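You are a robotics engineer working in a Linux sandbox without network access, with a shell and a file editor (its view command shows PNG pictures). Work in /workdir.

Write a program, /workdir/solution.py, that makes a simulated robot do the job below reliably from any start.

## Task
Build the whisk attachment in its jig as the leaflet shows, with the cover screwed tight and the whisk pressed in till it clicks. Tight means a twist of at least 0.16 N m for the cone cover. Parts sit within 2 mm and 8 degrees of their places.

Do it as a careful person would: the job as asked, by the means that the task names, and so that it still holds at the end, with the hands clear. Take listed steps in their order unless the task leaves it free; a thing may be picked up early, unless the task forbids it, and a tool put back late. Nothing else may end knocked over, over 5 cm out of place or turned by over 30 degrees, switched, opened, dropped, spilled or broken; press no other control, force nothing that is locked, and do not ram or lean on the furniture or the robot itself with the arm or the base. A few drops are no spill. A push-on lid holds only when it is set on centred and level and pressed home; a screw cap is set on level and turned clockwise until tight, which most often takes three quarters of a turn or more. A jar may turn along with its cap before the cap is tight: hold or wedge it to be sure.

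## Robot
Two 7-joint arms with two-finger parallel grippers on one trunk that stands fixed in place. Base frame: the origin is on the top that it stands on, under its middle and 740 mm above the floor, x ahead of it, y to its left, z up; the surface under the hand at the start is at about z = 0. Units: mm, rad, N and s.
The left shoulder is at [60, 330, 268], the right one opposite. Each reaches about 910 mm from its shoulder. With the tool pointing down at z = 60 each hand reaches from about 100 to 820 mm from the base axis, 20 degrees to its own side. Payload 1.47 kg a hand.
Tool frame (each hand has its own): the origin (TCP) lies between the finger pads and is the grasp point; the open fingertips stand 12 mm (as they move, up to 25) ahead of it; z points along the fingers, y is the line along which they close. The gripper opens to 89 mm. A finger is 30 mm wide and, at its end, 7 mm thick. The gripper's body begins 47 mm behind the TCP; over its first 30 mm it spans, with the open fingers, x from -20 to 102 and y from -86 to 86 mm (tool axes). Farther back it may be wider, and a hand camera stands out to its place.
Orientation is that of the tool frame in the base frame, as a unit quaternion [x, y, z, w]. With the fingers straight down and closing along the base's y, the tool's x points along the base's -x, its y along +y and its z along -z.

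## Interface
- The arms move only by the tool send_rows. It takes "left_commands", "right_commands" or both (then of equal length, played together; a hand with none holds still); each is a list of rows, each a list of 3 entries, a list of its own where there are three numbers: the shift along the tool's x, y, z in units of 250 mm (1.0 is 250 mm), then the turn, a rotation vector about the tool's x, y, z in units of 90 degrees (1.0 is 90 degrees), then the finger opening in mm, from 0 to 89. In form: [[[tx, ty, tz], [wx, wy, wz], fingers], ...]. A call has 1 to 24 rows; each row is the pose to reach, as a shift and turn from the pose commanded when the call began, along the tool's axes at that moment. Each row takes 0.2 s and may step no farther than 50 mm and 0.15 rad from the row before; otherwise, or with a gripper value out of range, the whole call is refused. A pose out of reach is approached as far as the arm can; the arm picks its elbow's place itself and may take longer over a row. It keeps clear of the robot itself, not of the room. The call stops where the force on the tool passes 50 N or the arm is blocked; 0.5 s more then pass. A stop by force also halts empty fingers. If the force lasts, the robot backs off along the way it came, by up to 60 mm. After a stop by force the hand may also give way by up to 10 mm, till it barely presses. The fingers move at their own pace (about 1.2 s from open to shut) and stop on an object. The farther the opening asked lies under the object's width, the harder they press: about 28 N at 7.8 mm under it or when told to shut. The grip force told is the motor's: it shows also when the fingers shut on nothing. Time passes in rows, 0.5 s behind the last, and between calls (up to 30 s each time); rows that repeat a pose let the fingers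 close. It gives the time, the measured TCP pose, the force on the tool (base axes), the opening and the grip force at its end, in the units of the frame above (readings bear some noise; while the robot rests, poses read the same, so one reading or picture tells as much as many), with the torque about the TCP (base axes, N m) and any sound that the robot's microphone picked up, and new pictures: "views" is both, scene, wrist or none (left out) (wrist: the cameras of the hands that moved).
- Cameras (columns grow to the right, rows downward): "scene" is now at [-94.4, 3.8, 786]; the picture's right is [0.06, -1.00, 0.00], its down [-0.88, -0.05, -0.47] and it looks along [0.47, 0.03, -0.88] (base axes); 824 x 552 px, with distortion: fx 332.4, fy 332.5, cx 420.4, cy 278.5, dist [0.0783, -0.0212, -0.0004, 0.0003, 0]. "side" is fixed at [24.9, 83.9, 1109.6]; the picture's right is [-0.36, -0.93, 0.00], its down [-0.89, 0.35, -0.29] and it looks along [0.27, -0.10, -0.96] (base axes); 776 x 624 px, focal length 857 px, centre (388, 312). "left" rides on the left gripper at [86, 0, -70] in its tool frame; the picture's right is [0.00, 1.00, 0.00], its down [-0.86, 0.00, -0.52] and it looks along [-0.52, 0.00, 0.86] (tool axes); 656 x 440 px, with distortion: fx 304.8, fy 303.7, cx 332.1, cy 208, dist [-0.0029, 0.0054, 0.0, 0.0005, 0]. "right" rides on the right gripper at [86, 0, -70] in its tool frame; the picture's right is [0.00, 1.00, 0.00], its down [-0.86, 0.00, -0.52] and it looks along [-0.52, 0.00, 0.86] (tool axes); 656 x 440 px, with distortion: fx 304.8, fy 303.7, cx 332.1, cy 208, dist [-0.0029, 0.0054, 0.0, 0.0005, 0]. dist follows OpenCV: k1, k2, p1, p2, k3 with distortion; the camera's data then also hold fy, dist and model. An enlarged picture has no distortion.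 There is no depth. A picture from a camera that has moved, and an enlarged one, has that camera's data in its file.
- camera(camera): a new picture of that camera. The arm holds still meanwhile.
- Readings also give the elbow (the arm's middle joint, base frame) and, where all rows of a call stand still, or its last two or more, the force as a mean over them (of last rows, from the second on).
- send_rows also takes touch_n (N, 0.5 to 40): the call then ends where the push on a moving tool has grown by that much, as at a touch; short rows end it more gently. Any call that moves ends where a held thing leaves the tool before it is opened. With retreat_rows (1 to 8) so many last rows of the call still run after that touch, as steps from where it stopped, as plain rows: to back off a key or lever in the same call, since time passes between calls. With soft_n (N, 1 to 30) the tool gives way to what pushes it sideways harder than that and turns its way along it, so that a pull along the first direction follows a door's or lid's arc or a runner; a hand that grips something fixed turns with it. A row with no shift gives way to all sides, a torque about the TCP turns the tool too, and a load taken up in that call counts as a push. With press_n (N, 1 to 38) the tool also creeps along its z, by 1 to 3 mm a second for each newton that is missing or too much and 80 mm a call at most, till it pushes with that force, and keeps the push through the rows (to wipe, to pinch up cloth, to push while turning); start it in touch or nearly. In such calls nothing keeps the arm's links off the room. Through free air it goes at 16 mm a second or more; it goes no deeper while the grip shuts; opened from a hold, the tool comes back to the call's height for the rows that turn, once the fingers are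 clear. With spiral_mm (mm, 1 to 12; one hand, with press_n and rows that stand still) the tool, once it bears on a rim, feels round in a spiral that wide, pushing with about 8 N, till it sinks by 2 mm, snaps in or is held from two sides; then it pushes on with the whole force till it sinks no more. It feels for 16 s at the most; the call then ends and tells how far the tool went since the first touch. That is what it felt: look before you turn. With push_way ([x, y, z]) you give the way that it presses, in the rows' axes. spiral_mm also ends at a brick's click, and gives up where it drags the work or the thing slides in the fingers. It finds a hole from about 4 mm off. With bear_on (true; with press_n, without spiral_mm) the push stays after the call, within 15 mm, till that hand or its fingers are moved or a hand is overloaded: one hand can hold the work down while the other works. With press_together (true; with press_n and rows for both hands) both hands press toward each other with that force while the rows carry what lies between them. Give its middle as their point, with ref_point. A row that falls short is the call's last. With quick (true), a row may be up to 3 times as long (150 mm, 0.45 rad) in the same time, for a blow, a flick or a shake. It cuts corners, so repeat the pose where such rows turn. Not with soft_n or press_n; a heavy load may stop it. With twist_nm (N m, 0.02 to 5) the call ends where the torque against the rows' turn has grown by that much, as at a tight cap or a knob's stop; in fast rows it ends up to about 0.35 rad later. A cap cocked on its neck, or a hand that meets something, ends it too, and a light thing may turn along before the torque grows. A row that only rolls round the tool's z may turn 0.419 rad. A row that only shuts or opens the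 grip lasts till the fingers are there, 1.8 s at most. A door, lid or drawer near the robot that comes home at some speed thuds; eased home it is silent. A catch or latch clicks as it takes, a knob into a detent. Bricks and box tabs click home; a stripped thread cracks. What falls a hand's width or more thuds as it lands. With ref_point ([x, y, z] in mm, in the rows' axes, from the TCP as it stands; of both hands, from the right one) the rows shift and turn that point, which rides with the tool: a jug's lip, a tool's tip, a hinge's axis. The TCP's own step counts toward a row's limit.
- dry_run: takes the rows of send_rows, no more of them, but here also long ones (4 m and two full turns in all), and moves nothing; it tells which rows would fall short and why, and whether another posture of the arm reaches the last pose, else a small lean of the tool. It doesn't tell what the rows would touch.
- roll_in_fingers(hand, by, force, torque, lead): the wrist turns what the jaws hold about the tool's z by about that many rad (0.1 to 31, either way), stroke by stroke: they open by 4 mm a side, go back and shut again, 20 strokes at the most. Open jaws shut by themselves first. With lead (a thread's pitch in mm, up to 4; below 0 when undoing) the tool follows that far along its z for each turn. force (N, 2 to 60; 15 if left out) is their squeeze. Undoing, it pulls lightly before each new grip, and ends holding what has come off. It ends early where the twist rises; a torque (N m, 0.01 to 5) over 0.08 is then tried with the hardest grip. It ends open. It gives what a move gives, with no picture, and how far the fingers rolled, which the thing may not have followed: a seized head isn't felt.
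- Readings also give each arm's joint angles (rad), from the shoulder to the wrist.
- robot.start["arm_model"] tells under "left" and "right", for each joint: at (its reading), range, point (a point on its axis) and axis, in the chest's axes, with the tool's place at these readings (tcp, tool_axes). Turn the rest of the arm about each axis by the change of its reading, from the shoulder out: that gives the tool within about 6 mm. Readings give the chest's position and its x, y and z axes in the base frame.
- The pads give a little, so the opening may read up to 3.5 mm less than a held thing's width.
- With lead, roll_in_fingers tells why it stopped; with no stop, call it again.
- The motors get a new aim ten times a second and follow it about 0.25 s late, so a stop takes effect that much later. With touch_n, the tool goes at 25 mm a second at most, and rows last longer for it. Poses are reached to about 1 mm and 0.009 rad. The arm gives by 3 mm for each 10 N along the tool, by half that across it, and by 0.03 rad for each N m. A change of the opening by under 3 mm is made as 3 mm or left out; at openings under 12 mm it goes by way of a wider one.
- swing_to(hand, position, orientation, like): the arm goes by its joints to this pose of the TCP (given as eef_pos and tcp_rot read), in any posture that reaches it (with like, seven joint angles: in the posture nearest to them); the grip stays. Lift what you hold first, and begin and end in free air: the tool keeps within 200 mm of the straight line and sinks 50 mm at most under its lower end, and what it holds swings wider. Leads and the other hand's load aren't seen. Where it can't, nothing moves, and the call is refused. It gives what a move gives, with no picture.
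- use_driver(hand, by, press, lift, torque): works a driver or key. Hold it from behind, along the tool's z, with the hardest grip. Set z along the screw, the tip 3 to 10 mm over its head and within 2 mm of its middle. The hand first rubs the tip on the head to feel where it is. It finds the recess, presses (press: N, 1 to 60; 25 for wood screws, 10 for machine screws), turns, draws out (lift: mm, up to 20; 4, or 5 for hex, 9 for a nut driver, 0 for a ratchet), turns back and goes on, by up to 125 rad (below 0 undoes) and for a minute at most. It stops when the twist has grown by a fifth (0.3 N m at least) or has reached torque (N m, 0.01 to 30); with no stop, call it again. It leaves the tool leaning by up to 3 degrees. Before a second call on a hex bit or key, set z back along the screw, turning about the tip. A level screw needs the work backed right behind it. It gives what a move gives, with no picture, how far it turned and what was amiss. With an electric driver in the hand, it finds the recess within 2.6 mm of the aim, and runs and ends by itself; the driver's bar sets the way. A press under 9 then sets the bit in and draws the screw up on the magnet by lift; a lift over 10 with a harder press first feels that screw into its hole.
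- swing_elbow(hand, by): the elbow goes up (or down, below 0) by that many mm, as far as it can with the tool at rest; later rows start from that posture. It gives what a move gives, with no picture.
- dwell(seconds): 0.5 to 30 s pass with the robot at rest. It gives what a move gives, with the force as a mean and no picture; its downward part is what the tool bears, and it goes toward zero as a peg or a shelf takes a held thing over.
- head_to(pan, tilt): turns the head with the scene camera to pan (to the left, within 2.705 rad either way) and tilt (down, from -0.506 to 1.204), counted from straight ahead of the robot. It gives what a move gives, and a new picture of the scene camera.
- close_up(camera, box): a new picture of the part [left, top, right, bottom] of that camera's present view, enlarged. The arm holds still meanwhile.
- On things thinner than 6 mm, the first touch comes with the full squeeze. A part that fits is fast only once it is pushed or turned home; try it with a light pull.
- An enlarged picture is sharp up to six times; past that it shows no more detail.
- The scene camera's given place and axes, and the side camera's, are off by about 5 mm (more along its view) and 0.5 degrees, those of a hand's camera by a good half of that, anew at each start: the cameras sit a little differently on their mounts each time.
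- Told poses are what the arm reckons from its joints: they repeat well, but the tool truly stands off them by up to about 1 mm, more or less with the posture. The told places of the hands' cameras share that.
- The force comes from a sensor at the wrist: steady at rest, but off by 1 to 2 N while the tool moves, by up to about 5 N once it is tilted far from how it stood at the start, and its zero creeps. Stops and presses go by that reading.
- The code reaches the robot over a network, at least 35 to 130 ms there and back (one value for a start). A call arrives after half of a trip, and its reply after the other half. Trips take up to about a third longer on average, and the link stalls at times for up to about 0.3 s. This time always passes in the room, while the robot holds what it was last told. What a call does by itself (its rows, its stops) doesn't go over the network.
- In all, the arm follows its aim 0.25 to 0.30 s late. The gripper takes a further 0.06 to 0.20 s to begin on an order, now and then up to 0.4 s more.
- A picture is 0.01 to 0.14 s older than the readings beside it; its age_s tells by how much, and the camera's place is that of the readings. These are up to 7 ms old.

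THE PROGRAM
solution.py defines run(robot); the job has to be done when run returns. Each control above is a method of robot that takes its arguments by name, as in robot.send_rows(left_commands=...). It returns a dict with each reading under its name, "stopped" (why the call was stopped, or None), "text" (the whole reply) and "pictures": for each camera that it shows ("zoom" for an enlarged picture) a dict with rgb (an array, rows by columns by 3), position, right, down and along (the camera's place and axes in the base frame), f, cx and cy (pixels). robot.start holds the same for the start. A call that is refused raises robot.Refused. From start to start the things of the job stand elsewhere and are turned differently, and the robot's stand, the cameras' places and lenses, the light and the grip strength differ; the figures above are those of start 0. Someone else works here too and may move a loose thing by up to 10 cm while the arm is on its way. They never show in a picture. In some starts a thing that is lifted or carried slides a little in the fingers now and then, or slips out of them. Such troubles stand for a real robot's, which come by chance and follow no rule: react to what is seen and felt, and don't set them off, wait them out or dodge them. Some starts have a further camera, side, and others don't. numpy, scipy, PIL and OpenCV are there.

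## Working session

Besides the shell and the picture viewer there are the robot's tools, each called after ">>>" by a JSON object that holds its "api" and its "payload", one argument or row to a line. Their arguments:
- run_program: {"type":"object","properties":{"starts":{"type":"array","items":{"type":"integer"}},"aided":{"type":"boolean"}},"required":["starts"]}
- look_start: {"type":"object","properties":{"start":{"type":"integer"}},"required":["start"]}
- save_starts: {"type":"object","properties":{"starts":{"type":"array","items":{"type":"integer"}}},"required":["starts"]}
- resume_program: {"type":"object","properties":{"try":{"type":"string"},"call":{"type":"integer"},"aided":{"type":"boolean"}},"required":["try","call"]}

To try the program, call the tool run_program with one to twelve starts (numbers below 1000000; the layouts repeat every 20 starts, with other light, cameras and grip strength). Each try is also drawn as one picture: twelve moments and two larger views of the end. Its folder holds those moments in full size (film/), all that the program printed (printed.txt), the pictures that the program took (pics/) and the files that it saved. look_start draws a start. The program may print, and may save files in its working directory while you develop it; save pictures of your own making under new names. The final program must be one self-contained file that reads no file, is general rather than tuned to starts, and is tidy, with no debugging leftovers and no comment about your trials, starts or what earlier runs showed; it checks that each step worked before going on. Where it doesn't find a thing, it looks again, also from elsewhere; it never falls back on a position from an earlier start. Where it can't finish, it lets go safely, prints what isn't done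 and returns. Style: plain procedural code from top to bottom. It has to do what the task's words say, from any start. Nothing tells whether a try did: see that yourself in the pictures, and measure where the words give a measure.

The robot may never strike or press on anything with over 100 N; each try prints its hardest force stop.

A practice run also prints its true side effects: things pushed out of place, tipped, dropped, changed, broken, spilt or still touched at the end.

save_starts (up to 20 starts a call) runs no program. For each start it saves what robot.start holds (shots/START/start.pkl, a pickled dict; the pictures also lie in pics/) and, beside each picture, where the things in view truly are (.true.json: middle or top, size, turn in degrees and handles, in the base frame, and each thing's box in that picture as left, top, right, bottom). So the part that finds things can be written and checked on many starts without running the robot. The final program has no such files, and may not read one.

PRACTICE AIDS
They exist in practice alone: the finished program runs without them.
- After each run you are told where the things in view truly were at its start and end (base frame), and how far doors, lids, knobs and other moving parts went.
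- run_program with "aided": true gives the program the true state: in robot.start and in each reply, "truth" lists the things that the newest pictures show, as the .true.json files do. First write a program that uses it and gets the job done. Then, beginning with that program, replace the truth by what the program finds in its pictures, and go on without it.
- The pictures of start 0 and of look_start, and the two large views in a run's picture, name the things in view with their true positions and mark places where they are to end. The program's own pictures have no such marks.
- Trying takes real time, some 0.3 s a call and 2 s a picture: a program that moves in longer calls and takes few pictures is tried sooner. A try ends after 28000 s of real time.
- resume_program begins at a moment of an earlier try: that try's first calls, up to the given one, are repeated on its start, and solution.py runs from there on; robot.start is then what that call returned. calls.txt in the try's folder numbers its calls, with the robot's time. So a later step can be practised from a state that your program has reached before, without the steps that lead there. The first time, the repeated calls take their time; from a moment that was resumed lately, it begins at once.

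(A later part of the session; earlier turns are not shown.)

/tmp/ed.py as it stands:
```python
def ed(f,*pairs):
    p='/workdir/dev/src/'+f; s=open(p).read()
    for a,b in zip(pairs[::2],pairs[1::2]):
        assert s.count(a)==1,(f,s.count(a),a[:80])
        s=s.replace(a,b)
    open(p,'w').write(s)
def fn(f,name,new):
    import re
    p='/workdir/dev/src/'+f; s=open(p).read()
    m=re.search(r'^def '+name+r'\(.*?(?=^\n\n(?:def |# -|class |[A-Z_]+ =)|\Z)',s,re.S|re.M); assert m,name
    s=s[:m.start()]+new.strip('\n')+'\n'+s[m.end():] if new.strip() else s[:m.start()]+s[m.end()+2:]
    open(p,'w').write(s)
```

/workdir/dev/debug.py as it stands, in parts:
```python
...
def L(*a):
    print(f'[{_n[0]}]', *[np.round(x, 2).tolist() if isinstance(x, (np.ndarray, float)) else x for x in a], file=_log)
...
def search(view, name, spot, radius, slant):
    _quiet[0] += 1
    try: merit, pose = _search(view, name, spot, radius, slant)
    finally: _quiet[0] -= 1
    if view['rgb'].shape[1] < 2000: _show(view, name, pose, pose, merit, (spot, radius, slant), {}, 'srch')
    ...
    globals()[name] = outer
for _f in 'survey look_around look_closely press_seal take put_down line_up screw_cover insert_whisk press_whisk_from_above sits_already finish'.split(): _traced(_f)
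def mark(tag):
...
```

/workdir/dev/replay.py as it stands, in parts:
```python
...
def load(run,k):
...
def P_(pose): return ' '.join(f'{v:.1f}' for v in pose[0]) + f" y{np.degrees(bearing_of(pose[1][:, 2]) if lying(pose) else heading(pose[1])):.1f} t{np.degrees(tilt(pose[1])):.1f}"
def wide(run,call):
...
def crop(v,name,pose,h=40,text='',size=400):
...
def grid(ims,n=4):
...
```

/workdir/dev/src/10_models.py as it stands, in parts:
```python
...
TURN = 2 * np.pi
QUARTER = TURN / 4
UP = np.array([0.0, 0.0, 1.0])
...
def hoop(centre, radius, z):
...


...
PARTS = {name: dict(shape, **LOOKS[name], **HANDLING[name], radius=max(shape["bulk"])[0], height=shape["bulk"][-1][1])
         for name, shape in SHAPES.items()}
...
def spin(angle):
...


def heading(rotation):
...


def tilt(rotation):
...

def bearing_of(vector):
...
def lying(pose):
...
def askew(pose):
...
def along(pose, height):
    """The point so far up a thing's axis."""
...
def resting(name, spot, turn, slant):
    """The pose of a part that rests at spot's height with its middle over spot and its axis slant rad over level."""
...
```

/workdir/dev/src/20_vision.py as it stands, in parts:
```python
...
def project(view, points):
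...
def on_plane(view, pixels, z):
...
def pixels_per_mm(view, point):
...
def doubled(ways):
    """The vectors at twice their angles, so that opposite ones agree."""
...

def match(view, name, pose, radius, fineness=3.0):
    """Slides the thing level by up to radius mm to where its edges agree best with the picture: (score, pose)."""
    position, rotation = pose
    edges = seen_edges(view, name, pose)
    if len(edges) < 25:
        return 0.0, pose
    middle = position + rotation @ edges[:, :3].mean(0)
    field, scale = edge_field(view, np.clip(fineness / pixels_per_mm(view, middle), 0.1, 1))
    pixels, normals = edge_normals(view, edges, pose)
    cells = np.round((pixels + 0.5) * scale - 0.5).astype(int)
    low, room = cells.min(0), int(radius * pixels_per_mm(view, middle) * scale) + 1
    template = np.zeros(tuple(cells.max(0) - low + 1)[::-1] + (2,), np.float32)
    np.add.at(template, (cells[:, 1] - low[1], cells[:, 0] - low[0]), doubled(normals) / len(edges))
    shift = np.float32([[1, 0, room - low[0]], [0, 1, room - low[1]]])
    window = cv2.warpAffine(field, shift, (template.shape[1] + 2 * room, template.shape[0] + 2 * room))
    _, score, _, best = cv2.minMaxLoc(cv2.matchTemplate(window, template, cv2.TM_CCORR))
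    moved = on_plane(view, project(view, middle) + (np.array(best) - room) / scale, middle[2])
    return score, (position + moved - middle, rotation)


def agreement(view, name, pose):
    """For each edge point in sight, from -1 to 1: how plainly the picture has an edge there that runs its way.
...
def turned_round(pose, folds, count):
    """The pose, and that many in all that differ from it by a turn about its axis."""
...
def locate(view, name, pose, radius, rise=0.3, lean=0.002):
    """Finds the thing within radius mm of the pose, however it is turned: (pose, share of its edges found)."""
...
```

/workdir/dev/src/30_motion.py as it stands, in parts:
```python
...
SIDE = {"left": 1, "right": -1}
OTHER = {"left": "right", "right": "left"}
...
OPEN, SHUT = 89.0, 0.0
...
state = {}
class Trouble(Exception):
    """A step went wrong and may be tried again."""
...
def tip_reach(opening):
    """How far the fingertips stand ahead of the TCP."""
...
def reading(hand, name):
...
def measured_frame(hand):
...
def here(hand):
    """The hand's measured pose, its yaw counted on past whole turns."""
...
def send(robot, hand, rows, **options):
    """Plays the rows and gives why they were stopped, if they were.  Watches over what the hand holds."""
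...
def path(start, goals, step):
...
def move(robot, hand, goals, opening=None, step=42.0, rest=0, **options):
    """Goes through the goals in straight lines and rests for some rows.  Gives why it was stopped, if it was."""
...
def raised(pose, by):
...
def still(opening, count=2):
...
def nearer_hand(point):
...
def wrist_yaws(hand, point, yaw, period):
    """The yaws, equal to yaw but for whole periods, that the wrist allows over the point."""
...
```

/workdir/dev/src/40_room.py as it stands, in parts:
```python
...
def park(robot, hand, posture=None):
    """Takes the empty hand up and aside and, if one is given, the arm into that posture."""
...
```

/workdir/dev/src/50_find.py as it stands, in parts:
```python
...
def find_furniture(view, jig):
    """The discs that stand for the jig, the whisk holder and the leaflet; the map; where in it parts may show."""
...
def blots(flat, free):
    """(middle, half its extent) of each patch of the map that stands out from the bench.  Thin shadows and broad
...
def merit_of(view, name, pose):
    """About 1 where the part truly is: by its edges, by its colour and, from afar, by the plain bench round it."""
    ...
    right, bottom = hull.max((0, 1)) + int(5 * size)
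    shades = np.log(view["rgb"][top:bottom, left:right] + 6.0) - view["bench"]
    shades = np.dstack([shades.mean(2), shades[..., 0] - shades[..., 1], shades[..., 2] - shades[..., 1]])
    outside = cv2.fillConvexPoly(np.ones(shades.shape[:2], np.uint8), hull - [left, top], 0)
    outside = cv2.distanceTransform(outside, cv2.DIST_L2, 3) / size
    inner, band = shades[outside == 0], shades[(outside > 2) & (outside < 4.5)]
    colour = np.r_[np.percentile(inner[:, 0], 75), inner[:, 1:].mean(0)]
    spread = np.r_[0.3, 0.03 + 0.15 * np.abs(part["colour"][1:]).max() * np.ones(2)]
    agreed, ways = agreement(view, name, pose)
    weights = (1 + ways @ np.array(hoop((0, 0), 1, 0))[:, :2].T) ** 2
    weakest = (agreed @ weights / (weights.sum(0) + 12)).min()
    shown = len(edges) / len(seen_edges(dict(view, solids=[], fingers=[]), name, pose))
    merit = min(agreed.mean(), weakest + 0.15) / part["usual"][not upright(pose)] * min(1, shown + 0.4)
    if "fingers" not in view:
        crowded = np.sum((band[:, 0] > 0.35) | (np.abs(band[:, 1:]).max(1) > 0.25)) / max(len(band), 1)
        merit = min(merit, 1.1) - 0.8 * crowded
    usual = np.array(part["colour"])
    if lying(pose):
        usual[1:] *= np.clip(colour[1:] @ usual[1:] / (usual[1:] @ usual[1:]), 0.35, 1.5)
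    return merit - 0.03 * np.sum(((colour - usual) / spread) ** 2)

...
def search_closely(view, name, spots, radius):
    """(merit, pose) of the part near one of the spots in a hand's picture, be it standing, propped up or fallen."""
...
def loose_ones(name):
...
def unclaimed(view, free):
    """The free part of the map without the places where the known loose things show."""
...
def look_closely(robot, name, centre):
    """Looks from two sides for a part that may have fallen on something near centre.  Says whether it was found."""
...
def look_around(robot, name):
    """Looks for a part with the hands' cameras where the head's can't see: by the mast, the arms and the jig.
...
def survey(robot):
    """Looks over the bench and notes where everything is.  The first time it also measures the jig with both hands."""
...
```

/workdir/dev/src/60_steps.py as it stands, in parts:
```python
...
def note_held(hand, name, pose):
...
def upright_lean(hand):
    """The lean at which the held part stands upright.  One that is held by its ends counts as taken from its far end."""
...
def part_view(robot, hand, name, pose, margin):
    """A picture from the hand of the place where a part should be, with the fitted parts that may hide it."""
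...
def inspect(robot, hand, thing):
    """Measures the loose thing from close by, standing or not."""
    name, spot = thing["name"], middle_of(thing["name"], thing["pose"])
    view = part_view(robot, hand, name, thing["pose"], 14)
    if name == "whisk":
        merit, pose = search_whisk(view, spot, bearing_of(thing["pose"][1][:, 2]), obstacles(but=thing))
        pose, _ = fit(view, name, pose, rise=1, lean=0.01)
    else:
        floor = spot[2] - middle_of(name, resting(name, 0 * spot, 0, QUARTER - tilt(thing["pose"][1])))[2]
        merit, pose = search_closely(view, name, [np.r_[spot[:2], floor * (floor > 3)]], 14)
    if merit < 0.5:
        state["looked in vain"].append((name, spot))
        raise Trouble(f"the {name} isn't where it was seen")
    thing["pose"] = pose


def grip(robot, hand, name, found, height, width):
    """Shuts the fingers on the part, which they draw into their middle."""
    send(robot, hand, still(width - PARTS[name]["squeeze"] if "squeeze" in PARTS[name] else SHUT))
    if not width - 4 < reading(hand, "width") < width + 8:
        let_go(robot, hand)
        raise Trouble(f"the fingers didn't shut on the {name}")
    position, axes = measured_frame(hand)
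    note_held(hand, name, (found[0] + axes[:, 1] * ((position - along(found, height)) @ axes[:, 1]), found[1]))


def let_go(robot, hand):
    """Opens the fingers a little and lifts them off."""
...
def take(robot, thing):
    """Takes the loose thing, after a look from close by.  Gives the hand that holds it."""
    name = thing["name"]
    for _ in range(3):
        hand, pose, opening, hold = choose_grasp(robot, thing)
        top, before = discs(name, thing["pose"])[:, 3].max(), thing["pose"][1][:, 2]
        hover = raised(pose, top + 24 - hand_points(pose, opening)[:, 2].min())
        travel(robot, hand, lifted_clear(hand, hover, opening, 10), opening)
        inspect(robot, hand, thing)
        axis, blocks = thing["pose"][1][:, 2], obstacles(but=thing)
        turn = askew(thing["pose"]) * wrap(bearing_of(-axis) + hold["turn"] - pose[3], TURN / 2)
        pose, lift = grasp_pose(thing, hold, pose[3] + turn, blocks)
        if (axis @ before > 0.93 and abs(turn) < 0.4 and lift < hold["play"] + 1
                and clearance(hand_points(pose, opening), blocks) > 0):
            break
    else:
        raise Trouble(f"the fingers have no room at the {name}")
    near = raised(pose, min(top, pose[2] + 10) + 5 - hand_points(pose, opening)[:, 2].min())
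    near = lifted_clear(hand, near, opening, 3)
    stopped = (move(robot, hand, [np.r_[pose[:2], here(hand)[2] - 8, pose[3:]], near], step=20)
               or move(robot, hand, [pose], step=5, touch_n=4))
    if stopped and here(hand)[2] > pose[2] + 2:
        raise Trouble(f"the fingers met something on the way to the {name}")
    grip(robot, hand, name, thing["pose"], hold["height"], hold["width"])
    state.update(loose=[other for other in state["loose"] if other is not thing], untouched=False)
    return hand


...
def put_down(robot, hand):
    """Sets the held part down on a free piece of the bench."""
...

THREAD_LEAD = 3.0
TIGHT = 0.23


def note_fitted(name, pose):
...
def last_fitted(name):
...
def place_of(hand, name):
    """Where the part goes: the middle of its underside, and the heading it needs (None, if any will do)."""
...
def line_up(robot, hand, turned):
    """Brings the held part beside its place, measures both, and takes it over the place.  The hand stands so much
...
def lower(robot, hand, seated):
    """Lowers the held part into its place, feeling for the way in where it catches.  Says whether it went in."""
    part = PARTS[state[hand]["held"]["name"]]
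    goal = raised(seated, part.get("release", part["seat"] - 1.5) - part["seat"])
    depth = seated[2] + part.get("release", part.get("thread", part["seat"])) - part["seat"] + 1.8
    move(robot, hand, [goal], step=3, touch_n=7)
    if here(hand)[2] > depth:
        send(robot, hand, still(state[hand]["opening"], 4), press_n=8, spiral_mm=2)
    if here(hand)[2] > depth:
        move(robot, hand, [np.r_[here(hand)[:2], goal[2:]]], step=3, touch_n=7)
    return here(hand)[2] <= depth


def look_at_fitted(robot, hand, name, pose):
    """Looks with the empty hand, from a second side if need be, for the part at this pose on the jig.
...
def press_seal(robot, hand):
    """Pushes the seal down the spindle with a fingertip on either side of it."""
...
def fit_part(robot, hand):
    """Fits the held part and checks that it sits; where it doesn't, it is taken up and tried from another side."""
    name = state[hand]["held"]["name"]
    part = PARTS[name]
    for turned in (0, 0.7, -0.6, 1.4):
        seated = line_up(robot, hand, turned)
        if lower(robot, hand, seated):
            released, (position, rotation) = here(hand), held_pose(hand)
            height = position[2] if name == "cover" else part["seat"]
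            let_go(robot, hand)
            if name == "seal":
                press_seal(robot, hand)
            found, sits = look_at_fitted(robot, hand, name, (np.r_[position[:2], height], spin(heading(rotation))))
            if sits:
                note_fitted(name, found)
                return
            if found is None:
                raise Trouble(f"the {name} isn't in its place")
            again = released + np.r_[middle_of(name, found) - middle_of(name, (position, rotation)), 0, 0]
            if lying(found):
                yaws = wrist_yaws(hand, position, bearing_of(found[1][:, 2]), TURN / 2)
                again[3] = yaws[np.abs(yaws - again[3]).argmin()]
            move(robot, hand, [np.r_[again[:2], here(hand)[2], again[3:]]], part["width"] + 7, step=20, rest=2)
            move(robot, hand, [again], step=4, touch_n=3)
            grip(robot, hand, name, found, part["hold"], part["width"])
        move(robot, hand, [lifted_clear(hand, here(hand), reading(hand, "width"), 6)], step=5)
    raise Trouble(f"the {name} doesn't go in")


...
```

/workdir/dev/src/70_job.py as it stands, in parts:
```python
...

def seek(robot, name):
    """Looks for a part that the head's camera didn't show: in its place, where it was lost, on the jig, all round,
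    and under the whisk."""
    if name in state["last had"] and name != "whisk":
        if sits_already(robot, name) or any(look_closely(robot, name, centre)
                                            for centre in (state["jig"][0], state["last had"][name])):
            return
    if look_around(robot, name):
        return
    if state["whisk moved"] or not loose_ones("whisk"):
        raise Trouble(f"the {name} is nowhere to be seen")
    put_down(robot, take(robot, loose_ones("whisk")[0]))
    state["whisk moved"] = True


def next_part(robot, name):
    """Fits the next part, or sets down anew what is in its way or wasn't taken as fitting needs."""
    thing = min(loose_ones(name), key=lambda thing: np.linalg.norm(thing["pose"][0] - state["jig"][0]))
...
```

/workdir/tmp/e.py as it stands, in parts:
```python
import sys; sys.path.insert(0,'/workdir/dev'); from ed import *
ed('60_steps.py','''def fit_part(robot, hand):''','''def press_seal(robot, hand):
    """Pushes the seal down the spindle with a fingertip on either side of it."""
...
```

```bash
cd /workdir; cp -r dev/src dev/src_bak6; grep -E "^\[269\]" runs/044_start163/log.txt | cut -c150-700; cat dev/build.py; cat > dev/x13.py <<'E'

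def _look(robot, hand, tag):
    spot = place_of(hand, "seal")[0]
    look = np.r_[spot[:2], 128, here(hand)[3], 0] + np.r_[spin(here(hand)[3]) @ [38, 0, 0], 0, 0]
    move(robot, hand, [raised(here(hand), look[2] - here(hand)[2]), look], 30, step=25, rest=2)
    pose = (spot, np.eye(3))
    view = part_view(robot, hand, "seal", pose, 6)
    _quiet[0] += 1
    found, share = locate(view, "seal", pose, 3, rise=3, lean=0.03)
    _quiet[0] -= 1
    if not (share > 0.7 and found[0][2] < 78):
        share, found = search_closely(view, "seal", [spot], 10)
    a = spin(-look[3]) @ found[1][:, 2]
    L('RES', tag, f'z {found[0][2]:.1f} tilt {np.degrees(tilt(found[1])):.0f} dir {np.degrees(bearing_of(a)):.0f} s {share:.2f}')
    return found, share

def _wipe(robot, hand, found):
    axis = found[1][:, 2]
    slope = UP - axis * axis[2]; slope /= np.linalg.norm(slope)
    out = slope * [1, 1, 0] / np.linalg.norm(slope[:2])
    crest = along(found, 8) + 9.3 * slope
    end = along(last_fitted("spindle")["pose"], 40.6) + 9.3 * out + 0.7 * UP
    start, stop = (np.r_[p + tip_reach(0) * UP, here(hand)[3], 0] for p in (crest, end))
    move(robot, hand, [raised(start, 8)], SHUT, rest=5)
    move(robot, hand, [raised(start, 1), start + (stop - start)], step=1.5, touch_n=10)
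    move(robot, hand, [raised(here(hand), 8)], step=8)

def _grip(robot, hand, found):
    for k in range(4):
        send(robot, hand, still(18.8))
        w, g = float(reading(hand, "width")), float(reading(hand, "grasp_force"))
        L('GRIP', w, g)
        if 18.5 < w < 19.7 and g > 0.9 or k == 3: break
        send(robot, hand, still(24))
    position, axes = measured_frame(hand)
    note_held(hand, "seal", (found[0] + axes[:, 1] * ((position - along(found, 2)) @ axes[:, 1]), found[1]))

def resumed(robot):
    state.setdefault("last had", {}); state.setdefault("untouched", False)
    for h in SIDE: state[h]["out of reach"] = []
    part = PARTS["seal"]; rng = np.random.default_rng(1)
    hand = take(robot, loose_ones("seal")[0])
    for k in range(24):
        try:
            if not state[hand]["held"]:
                survey(robot)
                if not loose_ones("seal"): seek(robot, "seal")
                hand = take(robot, loose_ones("seal")[0])
            if abs(upright_lean(hand)) > 0.15:
                put_down(robot, hand); hand = take(robot, loose_ones("seal")[0])
            seated = line_up(robot, hand, 0)
            off = (k % 4 > 1) * 1.0 * spin(rng.uniform(0, TURN))[:2, 0]
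            seated[:2] += spin(seated[3])[:2, :2] @ off
            height = (86.5, 83)[k % 2]
            move(robot, hand, [np.r_[seated[:2], here(hand)[2], seated[3:]]], rest=2)
            move(robot, hand, [raised(seated, height - part["seat"])], step=3, touch_n=7)
            err = spin(-seated[3])[:2, :2] @ (here(hand) - seated)[:2] + off
            L('TRIAL', k, height, 'err', err, 'z', float(here(hand)[2] - seated[2] + part["seat"]), 'w', float(reading(hand, 'width')), 'F', float(reading(hand, 'wrist_force')[2]))
            let_go(robot, hand)
            found, share = _look(robot, hand, 'released')
            for _ in range(2):
                if share > 0.6 and found[0][2] > 78:
                    _wipe(robot, hand, found)
                    found, share = _look(robot, hand, 'wiped')
            if share < 0.6: continue
            if found[0][2] > 78:
                state["loose"].append(dict(name="seal", pose=found))
                hand = take(robot, loose_ones("seal")[0]); put_down(robot, hand); hand = take(robot, loose_ones("seal")[0])
                continue
            pose = np.r_[found[0][:2], part["seat"] + 2 + tip_reach(21), here(hand)[3], 0]
            move(robot, hand, [raised(pose, 20)], 30, rest=1)
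            move(robot, hand, [pose], step=5)
            grip(robot, hand, 'seal', (np.r_[found[0][:2], part["seat"]], found[1]), 2, 21)
            move(robot, hand, [raised(here(hand), 20)], step=3)
            L('PULLED', float(reading(hand, "width")), float(reading(hand, "grasp_force")))
        except Trouble as e:
            L('TROUBLE', str(e))
            if state[hand]["held"]: put_down(robot, hand)
E
python dev/build.py dev/x13.py --resume 032_start128 261
```

```text
oached as far as the arm can: row 4 (row 4: the arm would meet the robot's body; short by 4.0 mm and 0.0 rad)
import sys,glob,base64,zlib
# build.py [extra.py ...] [--resume run call] [--final]
a=sys.argv[1:]
src=''.join(open(f).read() for f in sorted(glob.glob('/workdir/dev/src/*.py')))
if '--final' in a:
    open('/workdir/solution.py','w').write(src.rstrip()+'\n'); sys.exit()
res='None'
if '--resume' in a:
    i=a.index('--resume'); run,call=a[i+1],int(a[i+2]); del a[i:i+3]
    res=repr((call,base64.b64encode(zlib.compress(open(glob.glob(f'/workdir/runs/{run}*')[0]+f'/state_{call}.pkl','rb').read())).decode()))
open('/workdir/solution.py','w').write(src+''.join(open(f).read() for f in a)+f'\nRESUME = {res}\n'+open('/workdir/dev/debug.py').read())
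```

>>> {"api": "resume_program", "payload": {
  "try": "032_start128",
  "call": 261
}}

```text
start 128: the program ran to its end; ended at 1089 s after 446 calls; force stops 0; side effects: wg seal is still touched; picture: runs/045_start128/film.png
truly, at the start (base frame, mm): gearbox cup middle [119.0, 112.0, 12.0], turned 118.0 degrees; wide bush middle [255.0, 61.0, 4.0], turned 73.0 degrees; sun pinion middle [468.0, 93.0, 15.0], turned -116.0 degrees; planet carrier middle [252.0, 401.0, 11.0], turned 81.0 degrees; planet gear middle [365.0, -53.0, 5.0], turned 168.0 degrees; planet gear middle [425.0, -59.0, 5.0], turned 98.0 degrees; planet gear middle [235.0, -5.0, 5.0], turned 91.0 degrees; ring gear middle [219.0, 231.0, 9.0], turned 88.0 degrees; output spindle middle [359.0, -157.0, 20.0], turned 48.0 degrees; spacer middle [448.0, -256.0, 4.0], turned -22.0 degrees; spindle bearing middle [302.0, -108.0, 4.0], turned 28.0 degrees; cone cover middle [448.0, 335.0, 26.0], turned 33.0 degrees; splash seal middle [237.0, 168.0, 4.0], turned 34.0 degrees; balloon whisk middle [490.0, -271.0, 16.0], turned 71.0 degrees; whisk holder middle [450.0, -150.0, 8.0], turned -90.0 degrees; leaflet middle [625.0, 123.0, 133.0], turned -90.0 degrees
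truly, at the end (base frame, mm): gearbox cup middle [380.0, 50.0, 20.0], turned -91.0 degrees; output spindle middle [380.0, 49.0, 67.0], turned 74.0 degrees; spindle bearing middle [380.0, 49.0, 67.0], turned 31.0 degrees; cone cover middle [380.0, 50.0, 50.0], turned 40.0 degrees; splash seal middle [380.0, 48.0, 101.0], turned 19.0 degrees; balloon whisk middle [484.0, -269.0, 15.0], turned 141.0 degrees; whisk holder middle [450.0, -150.0, 8.0], turned -90.0 degrees; leaflet middle [625.0, 123.0, 133.0], turned -90.0 degrees
```

```bash
cd /workdir; grep -E "TRIAL|RES|TROUB|PULLED|CRASH|touch=10" runs/045_start128/log.txt | sed 's/ q .* g / g /' | cut -c1-150
```

```text
[273] TRIAL 0 86.5 err [-0.37, -0.73] z 86.02 w 19.2 F 0.1
[278] RES released z 76.4 tilt 0 dir 124 s 0.93
[282] PULLED 20.8 7.3
[288] TRIAL 1 83 err [-0.28, -0.41] z 84.31 w 20.8 F 2.5
[293] RES released z 83.2 tilt 34 dir 171 s 0.99
[295] send l 498.4 389.3 53.1 113.6 y33.8 l0.0 F 0.2 0.3 0.0 T -0.01 g 19.9 w 0.0 touch=10 
[298] RES wiped z 76.4 tilt 0 dir 142 s 0.92
[302] PULLED 20.8 8.2
[308] TRIAL 2 86.5 err [0.47, 0.64] z 86.2 w 20.4 F 0.0
[313] RES released z 82.7 tilt 22 dir 100 s 0.77
[315] send l 527.6 387.2 44.0 118.0 y33.9 l0.0 F -0.1 0.4 -0.1 T -0.01 g 22.7 w 0.0 touch=10 stopped in row 10 (left hand): TOUCH
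[318] RES wiped z 82.8 tilt 21 dir 99 s 0.75
[320] send l 537.9 386.6 42.7 113.3 y34.1 l0.0 F 0.0 0.3 0.0 T -0.01 g 22.5 w 0.0 touch=10 
[323] RES wiped z 76.5 tilt 0 dir 152 s 0.93
[327] PULLED 20.4 6.3
[333] TRIAL 3 83 err [1.44, -0.76] z 84.6 w 20.4 F 4.1
[338] RES released z 76.3 tilt 0 dir 127 s 0.92
[342] PULLED 20.4 7.4
[348] TRIAL 4 86.5 err [-0.42, -0.07] z 87.0 w 20.4 F -0.2
[353] RES released z 82.0 tilt 34 dir -178 s 0.85
[355] send l 586.0 387.9 54.6 113.5 y33.9 l-0.0 F -0.1 0.4 -0.3 T -0.01 g 21.7 w 0.0 touch=10 
[358] RES wiped z 76.1 tilt 0 dir 137 s 0.94
[362] PULLED 20.4 7.5
[368] TRIAL 5 83 err [0.37, -0.5] z 85.6 w 20.4 F 4.7
[373] RES released z 76.4 tilt 0 dir 125 s 0.94
[377] PULLED 20.4 5.3
[383] TRIAL 6 86.5 err [0.4, -1.15] z 86.8 w 20.4 F -0.4
[388] RES released z 83.3 tilt 25 dir -72 s 0.80
[390] send l 633.6 374.2 55.4 113.3 y34.0 l0.2 F 0.0 0.4 0.0 T -0.01 g 22.2 w 0.0 touch=10 
[393] RES wiped z 76.2 tilt 0 dir 117 s 0.94
[397] PULLED 20.4 5.4
[403] TRIAL 7 83 err [-0.48, 0.14] z 84.2 w 20.4 F 2.4
[408] RES released z 81.5 tilt 13 dir 159 s 0.79
[410] send l 663.2 389.5 51.5 113.0 y34.1 l0.3 F 0.0 0.3 0.1 T -0.01 g 21.9 w 0.0 touch=10 
[413] RES wiped z 76.3 tilt 0 dir 134 s 0.96
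[417] PULLED 20.4 5.4
[423] TRIAL 8 86.5 err [-0.41, 0.87] z 86.2 w 20.4 F 0.0
[428] RES released z 82.7 tilt 17 dir 130 s 0.77
[430] send l 692.1 390.3 46.6 113.5 y33.5 l0.1 F -0.2 0.1 -0.1 T 0.0 g 21.8 w 0.0 touch=10 
[433] RES wiped z 76.5 tilt 0 dir 152 s 0.94
[437] PULLED 20.4 5.4
[443] TRIAL 9 83 err [0.46, 0.59] z 83.6 w 20.4 F -0.2
[448] RES released z 76.1 tilt 0 dir 139 s 0.93
[452] PULLED 20.4 6.2
[458] TRIAL 10 86.5 err [-0.52, -0.38] z 86.5 w 20.4 F 0.4
[463] RES released z 81.9 tilt 34 dir -180 s 0.85
[465] send l 741.0 387.8 54.3 113.2 y33.8 l0.1 F -0.2 0.1 -0.2 T -0.01 g 22.1 w 0.0 touch=10 
[468] RES wiped z 76.4 tilt 0 dir 141 s 0.97
[472] PULLED 20.4 5.5
[478] TRIAL 11 83 err [-1.37, -0.96] z 85.1 w 20.4 F 4.1
[483] RES released z 81.8 tilt 34 dir -179 s 0.85
[485] send l 771.5 387.5 54.4 113.8 y33.6 l-0.1 F -0.2 0.1 -0.3 T -0.01 g 21.9 w 0.0 touch=10 
[488] RES wiped z 76.3 tilt 0 dir 145 s 0.94
[492] PULLED 20.4 5.9
[498] TRIAL 12 86.5 err [-0.32, 0.55] z 86.3 w 20.4 F -0.2
[503] RES released z 81.9 tilt 34 dir 178 s 0.83
[505] send l 801.4 387.8 53.6 113.5 y33.8 l0.1 F 0.0 0.1 0.0 T -0.01 g 22.2 w 0.0 touch=10 
[508] RES wiped z 76.5 tilt 0 dir 135 s 0.94
[512] PULLED 20.4 5.5
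[518] TRIAL 13 83 err [0.2, 0.62] z 83.2 w 20.4 F 0.2
[523] RES released z 76.2 tilt 0 dir 141 s 0.96
[527] PULLED 20.4 5.2
[533] TRIAL 14 86.5 err [-0.18, 1.33] z 86.3 w 20.4 F 0.0
[538] RES released z 83.4 tilt 25 dir 121 s 0.77
[540] send l 851.2 388.8 45.2 113.2 y33.6 l0.3 F -0.3 0.4 -0.1 T -0.01 g 21.7 w 0.0 touch=10 
[543] RES wiped z 76.0 tilt 0 dir 147 s 0.96
[547] PULLED 20.4 7.8
[553] TRIAL 15 83 err [-0.97, -0.14] z 84.5 w 20.4 F 4.1
[558] RES released z 82.0 tilt 34 dir 180 s 0.84
[560] send l 881.1 387.5 54.8 112.8 y34.2 l-0.1 F 0.0 0.2 0.2 T -0.01 g 22.1 w 0.0 touch=10 
[563] RES wiped z 76.1 tilt 0 dir 132 s 0.96
[567] PULLED 20.4 5.3
[573] TRIAL 16 86.5 err [-0.21, -0.75] z 86.0 w 20.4 F 0.3
[578] RES released z 81.8 tilt 34 dir -171 s 0.80
[580] send l 911.3 386.2 56.1 114.0 y33.2 l-0.0 F -0.2 0.3 0.0 T -0.01 g 21.9 w 0.0 touch=10 
[583] RES wiped z 76.2 tilt 0 dir 136 s 0.92
[587] PULLED 20.4 5.7
[593] TRIAL 17 83 err [0.15, 0.41] z 82.3 w 20.4 F 0.1
[598] RES released z 76.2 tilt 0 dir 141 s 0.93
[602] PULLED 20.4 5.9
[608] TRIAL 18 86.5 err [0.4, 0.78] z 86.6 w 20.4 F 0.2
[613] RES released z 82.8 tilt 20 dir 119 s 0.75
[615] send l 960.6 388.7 45.2 112.9 y33.8 l0.1 F -0.2 0.5 0.3 T 0.0 g 21.7 w 0.0 touch=10 
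[618] RES wiped z 76.0 tilt 0 dir 156 s 0.96
[622] PULLED 20.4 5.6
[628] TRIAL 19 83 err [-0.11, 0.11] z 83.5 w 20.4 F 0.5
[633] RES released z 76.3 tilt 0 dir 149 s 0.96
[637] PULLED 20.4 5.6
[643] TRIAL 20 86.5 err [-0.2, 0.43] z 86.2 w 20.4 F 0.1
[648] RES released z 81.9 tilt 34 dir 159 s 0.79
[650] send l 1010.7 389.1 51.3 113.3 y34.2 l-0.3 F -0.3 0.2 0.1 T -0.01 g 21.5 w 0.0 touch=10 
[653] RES wiped z 76.4 tilt 0 dir 127 s 0.93
[657] PULLED 20.4 5.8
[663] TRIAL 21 83 err [-0.19, 0.3] z 82.79 w 20.4 F 0.2
[668] RES released z 76.2 tilt 0 dir 133 s 0.92
[672] PULLED 20.4 5.3
[678] TRIAL 22 86.5 err [-1.25, 0.48] z 86.6 w 20.4 F 0.8
[683] RES released z 82.3 tilt 34 dir 177 s 0.89
[685] send l 1060.2 389.0 53.0 114.0 y33.8 l0.0 F 0.0 0.3 0.3 T -0.01 g 22.7 w 0.0 touch=10 
[688] RES wiped z 76.5 tilt 0 dir 138 s 0.93
[692] PULLED 20.4 6.0
[698] TRIAL 23 83 err [1.42, -0.72] z 85.3 w 20.4 F 5.3
[703] RES released z 76.3 tilt 0 dir 149 s 0.93
[707] PULLED 20.4 5.6
```

```bash
cd /workdir; export OMP_NUM_THREADS=1
cat dev/ed.py; cat dev/t_scene.py; python - <<'E'
exec(open('dev/replay.py').read())
w=wide('044_start174',168); state.update(w['state'])
flat,free=find_furniture(w,state['jig'])[1:]
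print([(np.round(s),round(h)) for s,h in blots(flat,unclaimed(w,free))])
m,p=search(w,'planet',np.array([391,21,0.]),8,QUARTER); print(m,P_(p), merit_of(dict(w,fingers=[]),'planet',p))
m,p=search(w,'planet',np.array([380,0,0.]),40,QUARTER); print(m,P_(p), merit_of(dict(w,fingers=[]),'planet',p))
E
```

```text
def ed(f,*pairs):
    p='/workdir/dev/src/'+f; s=open(p).read()
    for a,b in zip(pairs[::2],pairs[1::2]):
        assert s.count(a)==1,(f,s.count(a),a[:80])
        s=s.replace(a,b)
    open(p,'w').write(s)
def fn(f,name,new):
    import re
    p='/workdir/dev/src/'+f; s=open(p).read()
    m=re.search(r'^def '+name+r'\(.*?(?=^\n\n(?:def |# -|class |[A-Z_]+ =)|\Z)',s,re.S|re.M); assert m,name
    s=s[:m.start()]+new.strip('\n')+'\n'+s[m.end():] if new.strip() else s[:m.start()]+s[m.end()+2:]
    open(p,'w').write(s)
import sys; sys.path.insert(0,'/workdir/dev'); from sv import *
import collections
sel=[int(a) for a in sys.argv[1:]]
for S,v in list(scenes('026*'))+list(scenes('029*')):
    if sel and S not in sel: continue
    t0=time.time(); T=[t for t in truth(S%20) if t['name'] in NAMES]
    state.clear(); state.update({'fitted':[],'loose':[],'looked in vain':[]}); state['jig']=find_jig(v); state['furniture'],flat,free=find_furniture(v,state['jig'])
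    note_parts(v,flat,free); things=state['loose']
    def err(n,p): return min(np.linalg.norm(along(p,PARTS[n]['height']/2)[:2]-t['centre'][:2]) for t in T+[dict(name=k,centre=np.array([999.,999])) for k in NAMES] if NAMES[t['name']]==n)
    bad=[(t['name'],along(t['pose'],0).round().tolist(),round(np.degrees(tilt(t['pose'][1])))) for t in things if err(t['name'],t['pose'])>24 or (t['name']!='whisk' and not upright(t['pose']))]
    print(S,round(time.time()-t0),'s bad',bad,'miss',missing_parts(),'furn',len(state['furniture']),flush=True)
    pickle.dump(dict(state,plain=cv2.distanceTransform(cv2.medianBlur(free * np.uint8((np.abs(flat.mean(2)) < 0.4) & (np.ptp(flat, axis=2) < 0.2)), 5), cv2.DIST_L2, 3)),open(f'/workdir/tmp/surv{S%20}.pkl','wb'))
[(array([747., 146.,   3.]), 22), (array([744.,  71.,   3.]), 6), (array([745.,  26.,   3.]), 8), (array([740.,  47.,   3.]), 9), (array([ 740., -263.,    3.]), 30), (array([722.,  48.,   3.]), 25), (array([730., -60.,   3.]), 31), (array([700.,  36.,   3.]), 6), (array([616., 319.,   3.]), 30), (array([626., 370.,   3.]), 26), (array([626., 446.,   3.]), 50), (array([ 618., -244.,    3.]), 35), (array([ 632., -305.,    3.]), 30), (array([ 632., -366.,    3.]), 31), (array([ 632., -427.,    3.]), 31), (array([ 526., -204.,    3.]), 9), (array([526., 278.,   3.]), 11), (array([424., -80.,   3.]), 11), (array([412., -40.,   3.]), 27), (array([ 424., -126.,    3.]), 29), (array([392., -70.,   3.]), 6), (array([396.,   1.,   3.]), 28), (array([396., -54.,   3.]), 15), (array([376.,  -2.,   3.]), 25), (array([342., 284.,   3.]), 28), (array([ 315., -216.,    3.]), 50), (array([ 282., -369.,    3.]), 8), (array([220., 336.,   3.]), 21), (array([ 27., 552.,   3.]), 33), (array([ 61., 594.,   3.]), 29), (array([ 29., 330.,   3.]), 18),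 (array([ 26., 271.,   3.]), 8), (array([  25., -275.,    3.]), 8), (array([  23., -331.,    3.]), 18), (array([  32., -554.,    3.]), 42), (array([  80., -600.,    3.]), 35)]
0.07992746413886598 382.6 16.4 0.0 y15.0 t0.0 0.2070107974721993
0.012449356799644096 382.3 16.2 0.0 y20.0 t0.0 0.1374493567996441
```

```bash
cd /workdir; export OMP_NUM_THREADS=1; python - <<'E'
exec(open('dev/replay.py').read())
w=wide('044_start174',168); state.update(w['state'])
flat,free=find_furniture(w,state['jig'])[1:]
p0=resting('planet',np.array([391,21,0.]),0,QUARTER)
p,s=locate(w,'planet',p0,1.5); print(P_(p),s,merit_of(w,'planet',p),merit_of(dict(w,fingers=[]),'planet',p), agreement(w,'planet',p)[0].mean(), pixels_per_mm(w,p[0]))
print([round(match(w,'planet',q,1)[0],2) for q in turned_round(p,12,6)])
m,q=search(w,'planet',np.array([391,21,0.]),8,QUARTER)
grid([crop(w,'planet',p,25),crop(w,'planet',q,25)])
E
```

```text
391.1 21.3 -0.0 y27.9 t0.0 0.83103573 0.2164096563907048 0.2640780501730882 0.18401404696554158 1.5224169546436495
[0.2, 0.1, 0.04, 0.09, 0.08, 0.15]
```

View /workdir/tmp/m.jpg

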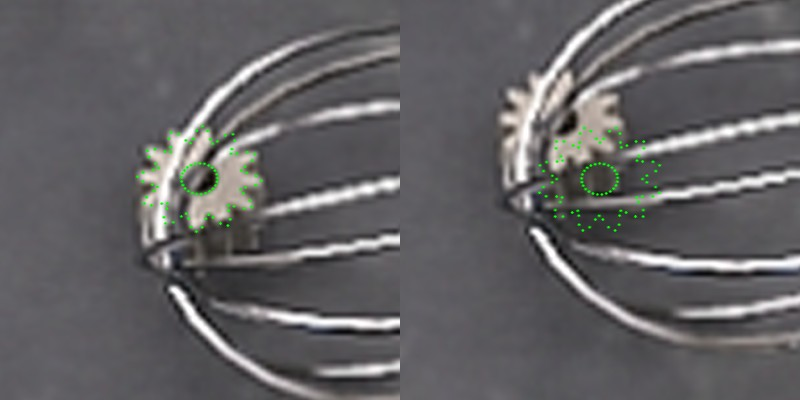

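```bash
cd /workdir; export OMP_NUM_THREADS=1; python - <<'E'
import sys; sys.path.insert(0,'dev')
from ed import *
# balanced match score
ed('20_vision.py','''def match(view, name, pose, radius, fineness=3.0):''','''def accord(agreed, ways):
    """One score for edge points that agree so well with a picture.  Edges of all directions have to."""
    weights = (1 + ways @ np.array(hoop((0, 0), 1, 0))[:, :2].T) ** 2
    return min(agreed.mean(), (agreed @ weights / (weights.sum(0) + 12)).min() + 0.15)


def match(view, name, pose, radius, fineness=3.0):''',
'''    _, score, _, best = cv2.minMaxLoc(cv2.matchTemplate(window, template, cv2.TM_CCORR))
    moved = on_plane(view, project(view, middle) + (np.array(best) - room) / scale, middle[2])
    return score, (position + moved - middle, rotation)''',
'''    best = np.array(cv2.minMaxLoc(cv2.matchTemplate(window, template, cv2.TM_CCORR))[3])
    columns, rows = (cells - low + best).T
    moved = on_plane(view, project(view, middle) + (best - room) / scale, middle[2])
    return accord((window[rows, columns] * ways).sum(1), ways), (position + moved - middle, rotation)''',
'''    cells = np.round((pixels + 0.5) * scale - 0.5).astype(int)
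''','''    cells, ways = np.round((pixels + 0.5) * scale - 0.5).astype(int), doubled(normals)
''','''cells[:, 0] - low[0]), doubled(normals) / len(edges))''','''cells[:, 0] - low[0]), ways)''')
ed('50_find.py','''    agreed, ways = agreement(view, name, pose)
    weights = (1 + ways @ np.array(hoop((0, 0), 1, 0))[:, :2].T) ** 2
    weakest = (agreed @ weights / (weights.sum(0) + 12)).min()
''','','''    merit = min(agreed.mean(), weakest + 0.15) / part''','''    merit = accord(*agreement(view, name, pose)) / part''')
E
python - <<'E'
exec(open('dev/replay.py').read())
state.update(fitted=[],loose=[])
v,r=load('044_start164',50)
for sl in (0,0.18):
    m,p=search(v,'sun pinion',r['a'][0],14,sl); print(m,P_(p))
m,p=search_closely(v,'sun pinion',[r['a'][0]],14); print(m,P_(p))
E
python dev/t_close.py
```

```text
1.0664682393203622 510.4 -45.5 5.1 y110.2 t80.8
0.9793693154196604 510.3 -45.3 5.2 y110.0 t80.8
1.0664682393203622 510.4 -45.5 5.1 y110.2 t80.8
034_start140 50 planet 1.13 474.6 -120.6 7.7 y175.1 t88.9 1.1
034_start142 34 sun pinion 1.01 261.0 5.0 7.4 y-95.1 t88.9 2.4
034_start150 27 planet 1.08 434.9 86.3 7.3 y131.9 t90.0 1.2
034_start150 31 bush 0.87 422.5 53.1 7.5 y-84.2 t0.7 0.9
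034_start151 43 sun pinion 1.11 88.5 -163.9 4.7 y-179.8 t78.5 2.8
034_start151 58 sun pinion 1.29 210.2 19.3 7.4 y-168.9 t90.0 3.0
034_start156 54 planet 0.98 428.0 121.7 7.7 y-0.9 t90.0 1.4
034_start145 51 planet 1.13 502.8 -220.5 8.0 y40.9 t92.3 1.4
034_start144 41 carrier 0.97 259.4 76.4 5.5 y46.2 t19.0 5.0
034_start144 967 carrier 1.01 258.6 76.4 5.3 y166.9 t17.8 6.7
034_start150 787 spindle 0.35 323.2 -40.0 19.6 y0.3 t102.6 2.4
034_start155 970 sun pinion 1.13 327.2 -145.1 7.4 y33.3 t88.9 3.0
034_start155 805 sun pinion 0.97 327.1 -145.2 8.2 y33.6 t91.1 3.0
034_start156 213 seal -0.17 346.7 26.2 7.4 y67.9 t44.7 0.8
034_start150 170 spindle 0.12 406.9 -43.3 6.3 y112.4 t20.0 2.0
034_start141 110 seal 0.53 430.0 -80.3 8.5 y-89.5 t49.4 0.8
034_start156 119 seal 0.88 332.4 51.0 82.2 y-157.4 t34.4 4.0
034_start156 121 seal 0.75 331.5 50.3 83.0 y-160.5 t30.1 3.9
```

View /workdir/tmp/m.jpg

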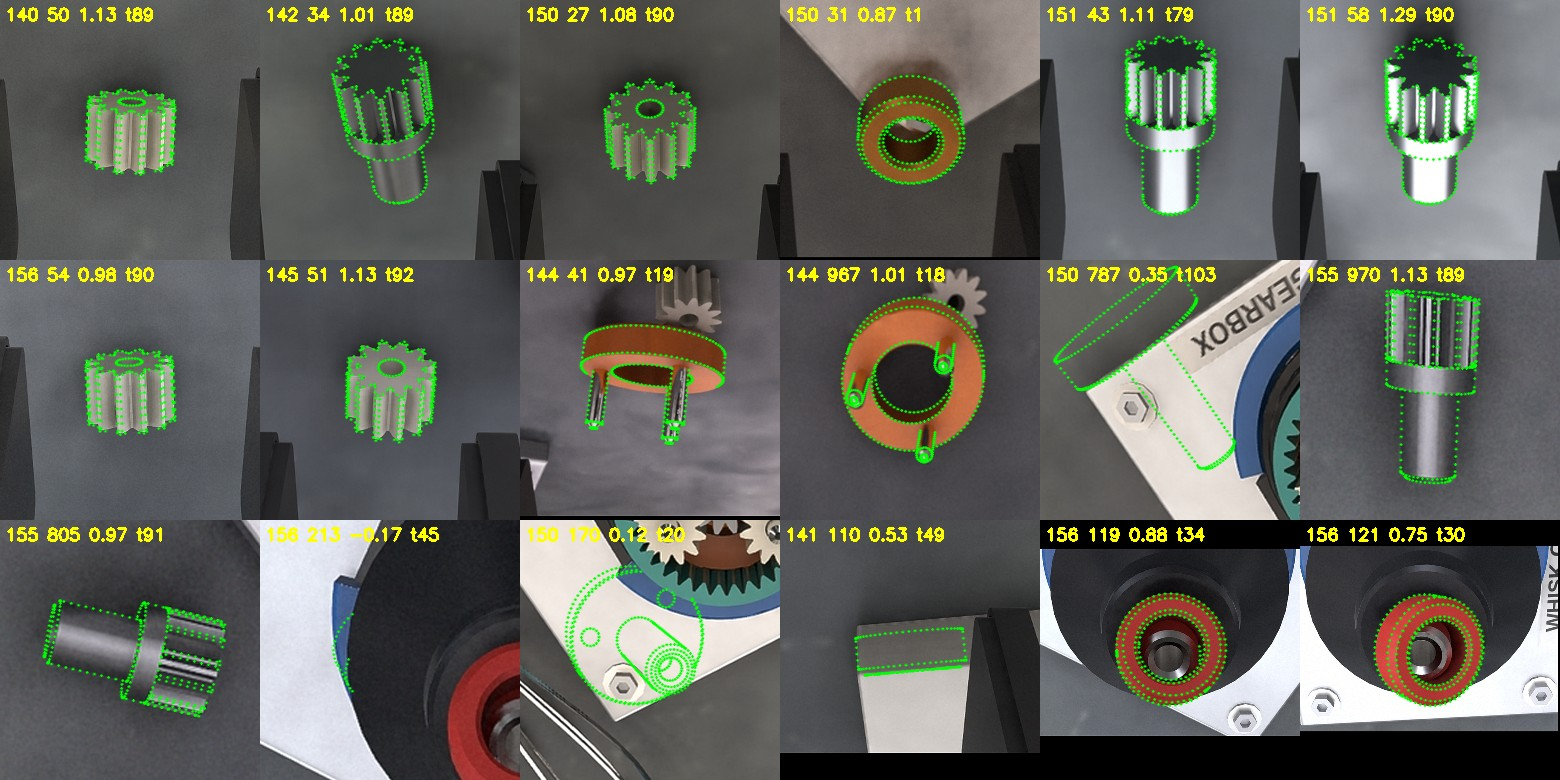

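```bash
cd /workdir; export OMP_NUM_THREADS=1; (python dev/t_scene.py > tmp/t_scene.txt 2>&1 &); sleep 1; echo started
```

```text
started
```

```bash
cd /workdir; export OMP_NUM_THREADS=1; sleep 5; python - <<'E'
import sys; sys.path.insert(0,'dev')
from ed import *
ed('60_steps.py',
'''        merit, pose = search_closely(view, name, [np.r_[spot[:2], floor * (floor > 3)]], 14)
    if merit < 0.5:
        state["looked in vain"].append((name, spot))
''','''        merit, pose = search_closely(view, name, [np.r_[spot[:2], floor * (floor > 3)]], 14)
        if merit < 0.8:
            known, _ = locate(view, name, thing["pose"], 10, rise=1, lean=0.05)
            merit, pose = max((merit, pose), (merit_of(view, name, known), known), key=first)
    if merit < 0.5:
        state["looked in vain"].append((name, spot))
        state["last had"].setdefault(name, spot)
''',
'''    send(robot, hand, still(width - PARTS[name]["squeeze"] if "squeeze" in PARTS[name] else SHUT))
''','''    opening = width - PARTS[name]["squeeze"] if "squeeze" in PARTS[name] else SHUT
    send(robot, hand, still(opening))
    if opening and reading(hand, "grasp_force") < 1:
        send(robot, hand, still(opening + 5))
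        send(robot, hand, still(opening - 0.7))
''',
'''    stopped = (move(robot, hand, [np.r_[pose[:2], here(hand)[2] - 8, pose[3:]], near], step=20)
               or move(robot, hand, [pose], step=5, touch_n=4))
    if stopped and here(hand)[2] > pose[2] + 2:
        raise Trouble(f"the fingers met something on the way to the {name}")
''','''    if not move(robot, hand, [np.r_[pose[:2], here(hand)[2] - 8, pose[3:]], near], step=20):
        move(robot, hand, [pose], step=5, touch_n=4)
    if here(hand)[2] > pose[2] + 2.5:
        state[hand]["out of reach"].append(pose)
        raise Trouble(f"the fingers didn't get down to the {name}")
''',
'''    part = PARTS[state[hand]["held"]["name"]]
    goal = raised(seated, part.get("release", part["seat"] - 1.5) - part["seat"])
    depth = seated[2] + part.get("release", part.get("thread", part["seat"])) - part["seat"] + 1.8
''','''    part = PARTS[state[hand]["held"]["name"]]
    goal = raised(seated, part.get("release", part["seat"] - 1.5) - part["seat"])
    depth = seated[2] + part.get("release", part.get("thread", part["seat"])) - part["seat"] + 1.8
    depth += 4 * ("squeeze" in part)
''',
'''            if name == "seal":
                press_seal(robot, hand)
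            found, sits = look_at_fitted(robot, hand, name, (np.r_[position[:2], height], spin(heading(rotation))))
''','''            found, sits = settle(robot, hand, name, (np.r_[position[:2], height], spin(heading(rotation))))
''',
'''            if lying(found):
                yaws = wrist_yaws(hand, position''','''            if askew(found):
                yaws = wrist_yaws(hand, position''')
fn('60_steps.py','press_seal','''
def stroke_seal(robot, hand, pose):
    """Strokes the high side of a seal that is cocked on the spindle's tip down and outward with the shut fingers."""
    slope = UP - pose[1][:, 2] * pose[1][2, 2]
    crest = along(pose, PARTS["seal"]["height"]) + SEAL_RIM * slope / np.linalg.norm(slope)
    level = along(last_fitted("spindle")["pose"], PARTS["spindle"]["height"] + 0.7)
    level = level + SEAL_RIM * spin(bearing_of(slope))[:, 0]
    start, end = (np.r_[point + tip_reach(SHUT) * UP, here(hand)[3], 0] for point in (crest, level))
    start[2] = max(start[2], end[2])
    move(robot, hand, [raised(start, 8)], SHUT, rest=5)
    move(robot, hand, [raised(start, 1), end], step=1.5, touch_n=10)
    move(robot, hand, [raised(here(hand), 8)], step=8)
    send(robot, hand, still(30))


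def settle(robot, hand, name, pose):
    """Looks at a part that should be at this pose on the jig, and levels it if it is the seal and cocked.
    Gives where it is (None, if it isn't there) and whether that is its place."""
    found, sits = look_at_fitted(robot, hand, name, pose)
    for _ in range(3):
        if name == "seal" and found and not sits and tilt(found[1]) > 0.05:
            stroke_seal(robot, hand, found)
            found, sits = look_at_fitted(robot, hand, name, pose)
    return found, sits
''')
ed('60_steps.py','''THREAD_LEAD = 3.0
''','''THREAD_LEAD = 3.0
SEAL_RIM = 9.3
''')
fn('60_steps.py','sits_already','''
def look_in_place(robot, name):
    """Looks whether a part that isn't on the bench has got into its place, or is caught over it.  Says whether so."""
    hand = nearer_hand(state["jig"][0])
    spot, turn = place_of(hand, name)
    park(robot, OTHER[hand])
    found, sits = settle(robot, hand, name, (np.r_[spot[:2], PARTS[name].get("thread", spot[2])], spin(turn or 0)))
    if sits:
        note_fitted(name, found)
    elif found:
        state["loose"].append(dict(name=name, pose=found))
    return bool(found)
''')
fn('70_job.py','seek','''
def seek(robot, name):
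    """Looks for a part that the head's camera didn't show: in its place, where it was lost, on the jig, under the
    whisk and all round."""
    lost = name in state["last had"] and name != "whisk"
    if lost and (look_in_place(robot, name) or any(look_closely(robot, name, centre)
                                                   for centre in (state["jig"][0], state["last had"][name]))):
        return
    may_hide = loose_ones("whisk") and not state["whisk moved"]
    if (lost or not may_hide) and look_around(robot, name):
        return
    if not may_hide:
        state["looked in vain"] = []
        raise Trouble(f"the {name} is nowhere to be seen")
    put_down(robot, take(robot, loose_ones("whisk")[0]))
    state["whisk moved"] = True
''')
E
sed -i 's/press_seal take/stroke_seal take/; s/sits_already finish/look_in_place finish/' dev/debug.py; cat dev/drops.py; cat tmp/t_scene.txt
```

```text
# ======== dev only: drops parts on purpose to exercise the recovery
_D = dict(rng=None, plan={}, gone=0.0, was=None)
def _inject(r, kw):
    hand = 'left' if 'left_commands' in kw else 'right'; rows = kw[hand + '_commands']; held = state[hand]['held']
    if _D['rng'] is None:
        _D['rng'] = np.random.default_rng(int(abs(np.sum(r.start['pictures']['scene']['rgb'].astype(int)))) + DROP_SEED)
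        _D['plan'] = {n: _D['rng'].uniform(*DROP_RANGE) for n in PARTS if _D['rng'].random() < DROP_P.get(n, DROP_P['*'])}
        L('PLAN', {k: round(v) for k, v in _D['plan'].items()})
    if not held: _D['gone'] = 0.0; return None
    if held['name'] not in _D['plan'] or 'press_n' in kw: return None
    pts = np.array([[0, 0, 0]] + [row[0] for row in rows]) * 250
    run = _D['gone'] + np.linalg.norm(np.diff(pts, axis=0), axis=1).cumsum()
    _D['gone'] = run[-1]
    if run[-1] < _D['plan'][held['name']]: return None
    k = int(np.argmax(run >= _D['plan'].pop(held['name'])))
    k = max(k - 1, 0)
    wide = min(float(reading(hand, 'width')) + 7, 89)
    new = rows[:k] + [[a, b, wide] for a, b, _ in (rows + rows[-1:] * 3)[k:min(k + 3, 24)]]
    r.send_rows(**{hand + '_commands': new}); _n[0] += 1
    out = r.send_rows(**{hand + '_commands': still(state[hand]['opening'])})
    L('DROPPED', held['name'], 'row', k, 'of', len(rows), out[hand + '_eef_pos'], 'w', out[hand + '_width'], out.get('heard'))
    if held['name'] != 'seal' and out[hand + '_width'] < 1.5: out['stopped'] = 'the held thing left the tool'
    return out
DROP_SEED, DROP_RANGE, DROP_P = 0, (55, 150), {'*': 0.45, 'sun pinion': 0.7}
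23 18 s bad [] miss ['whisk'] furn 769
```

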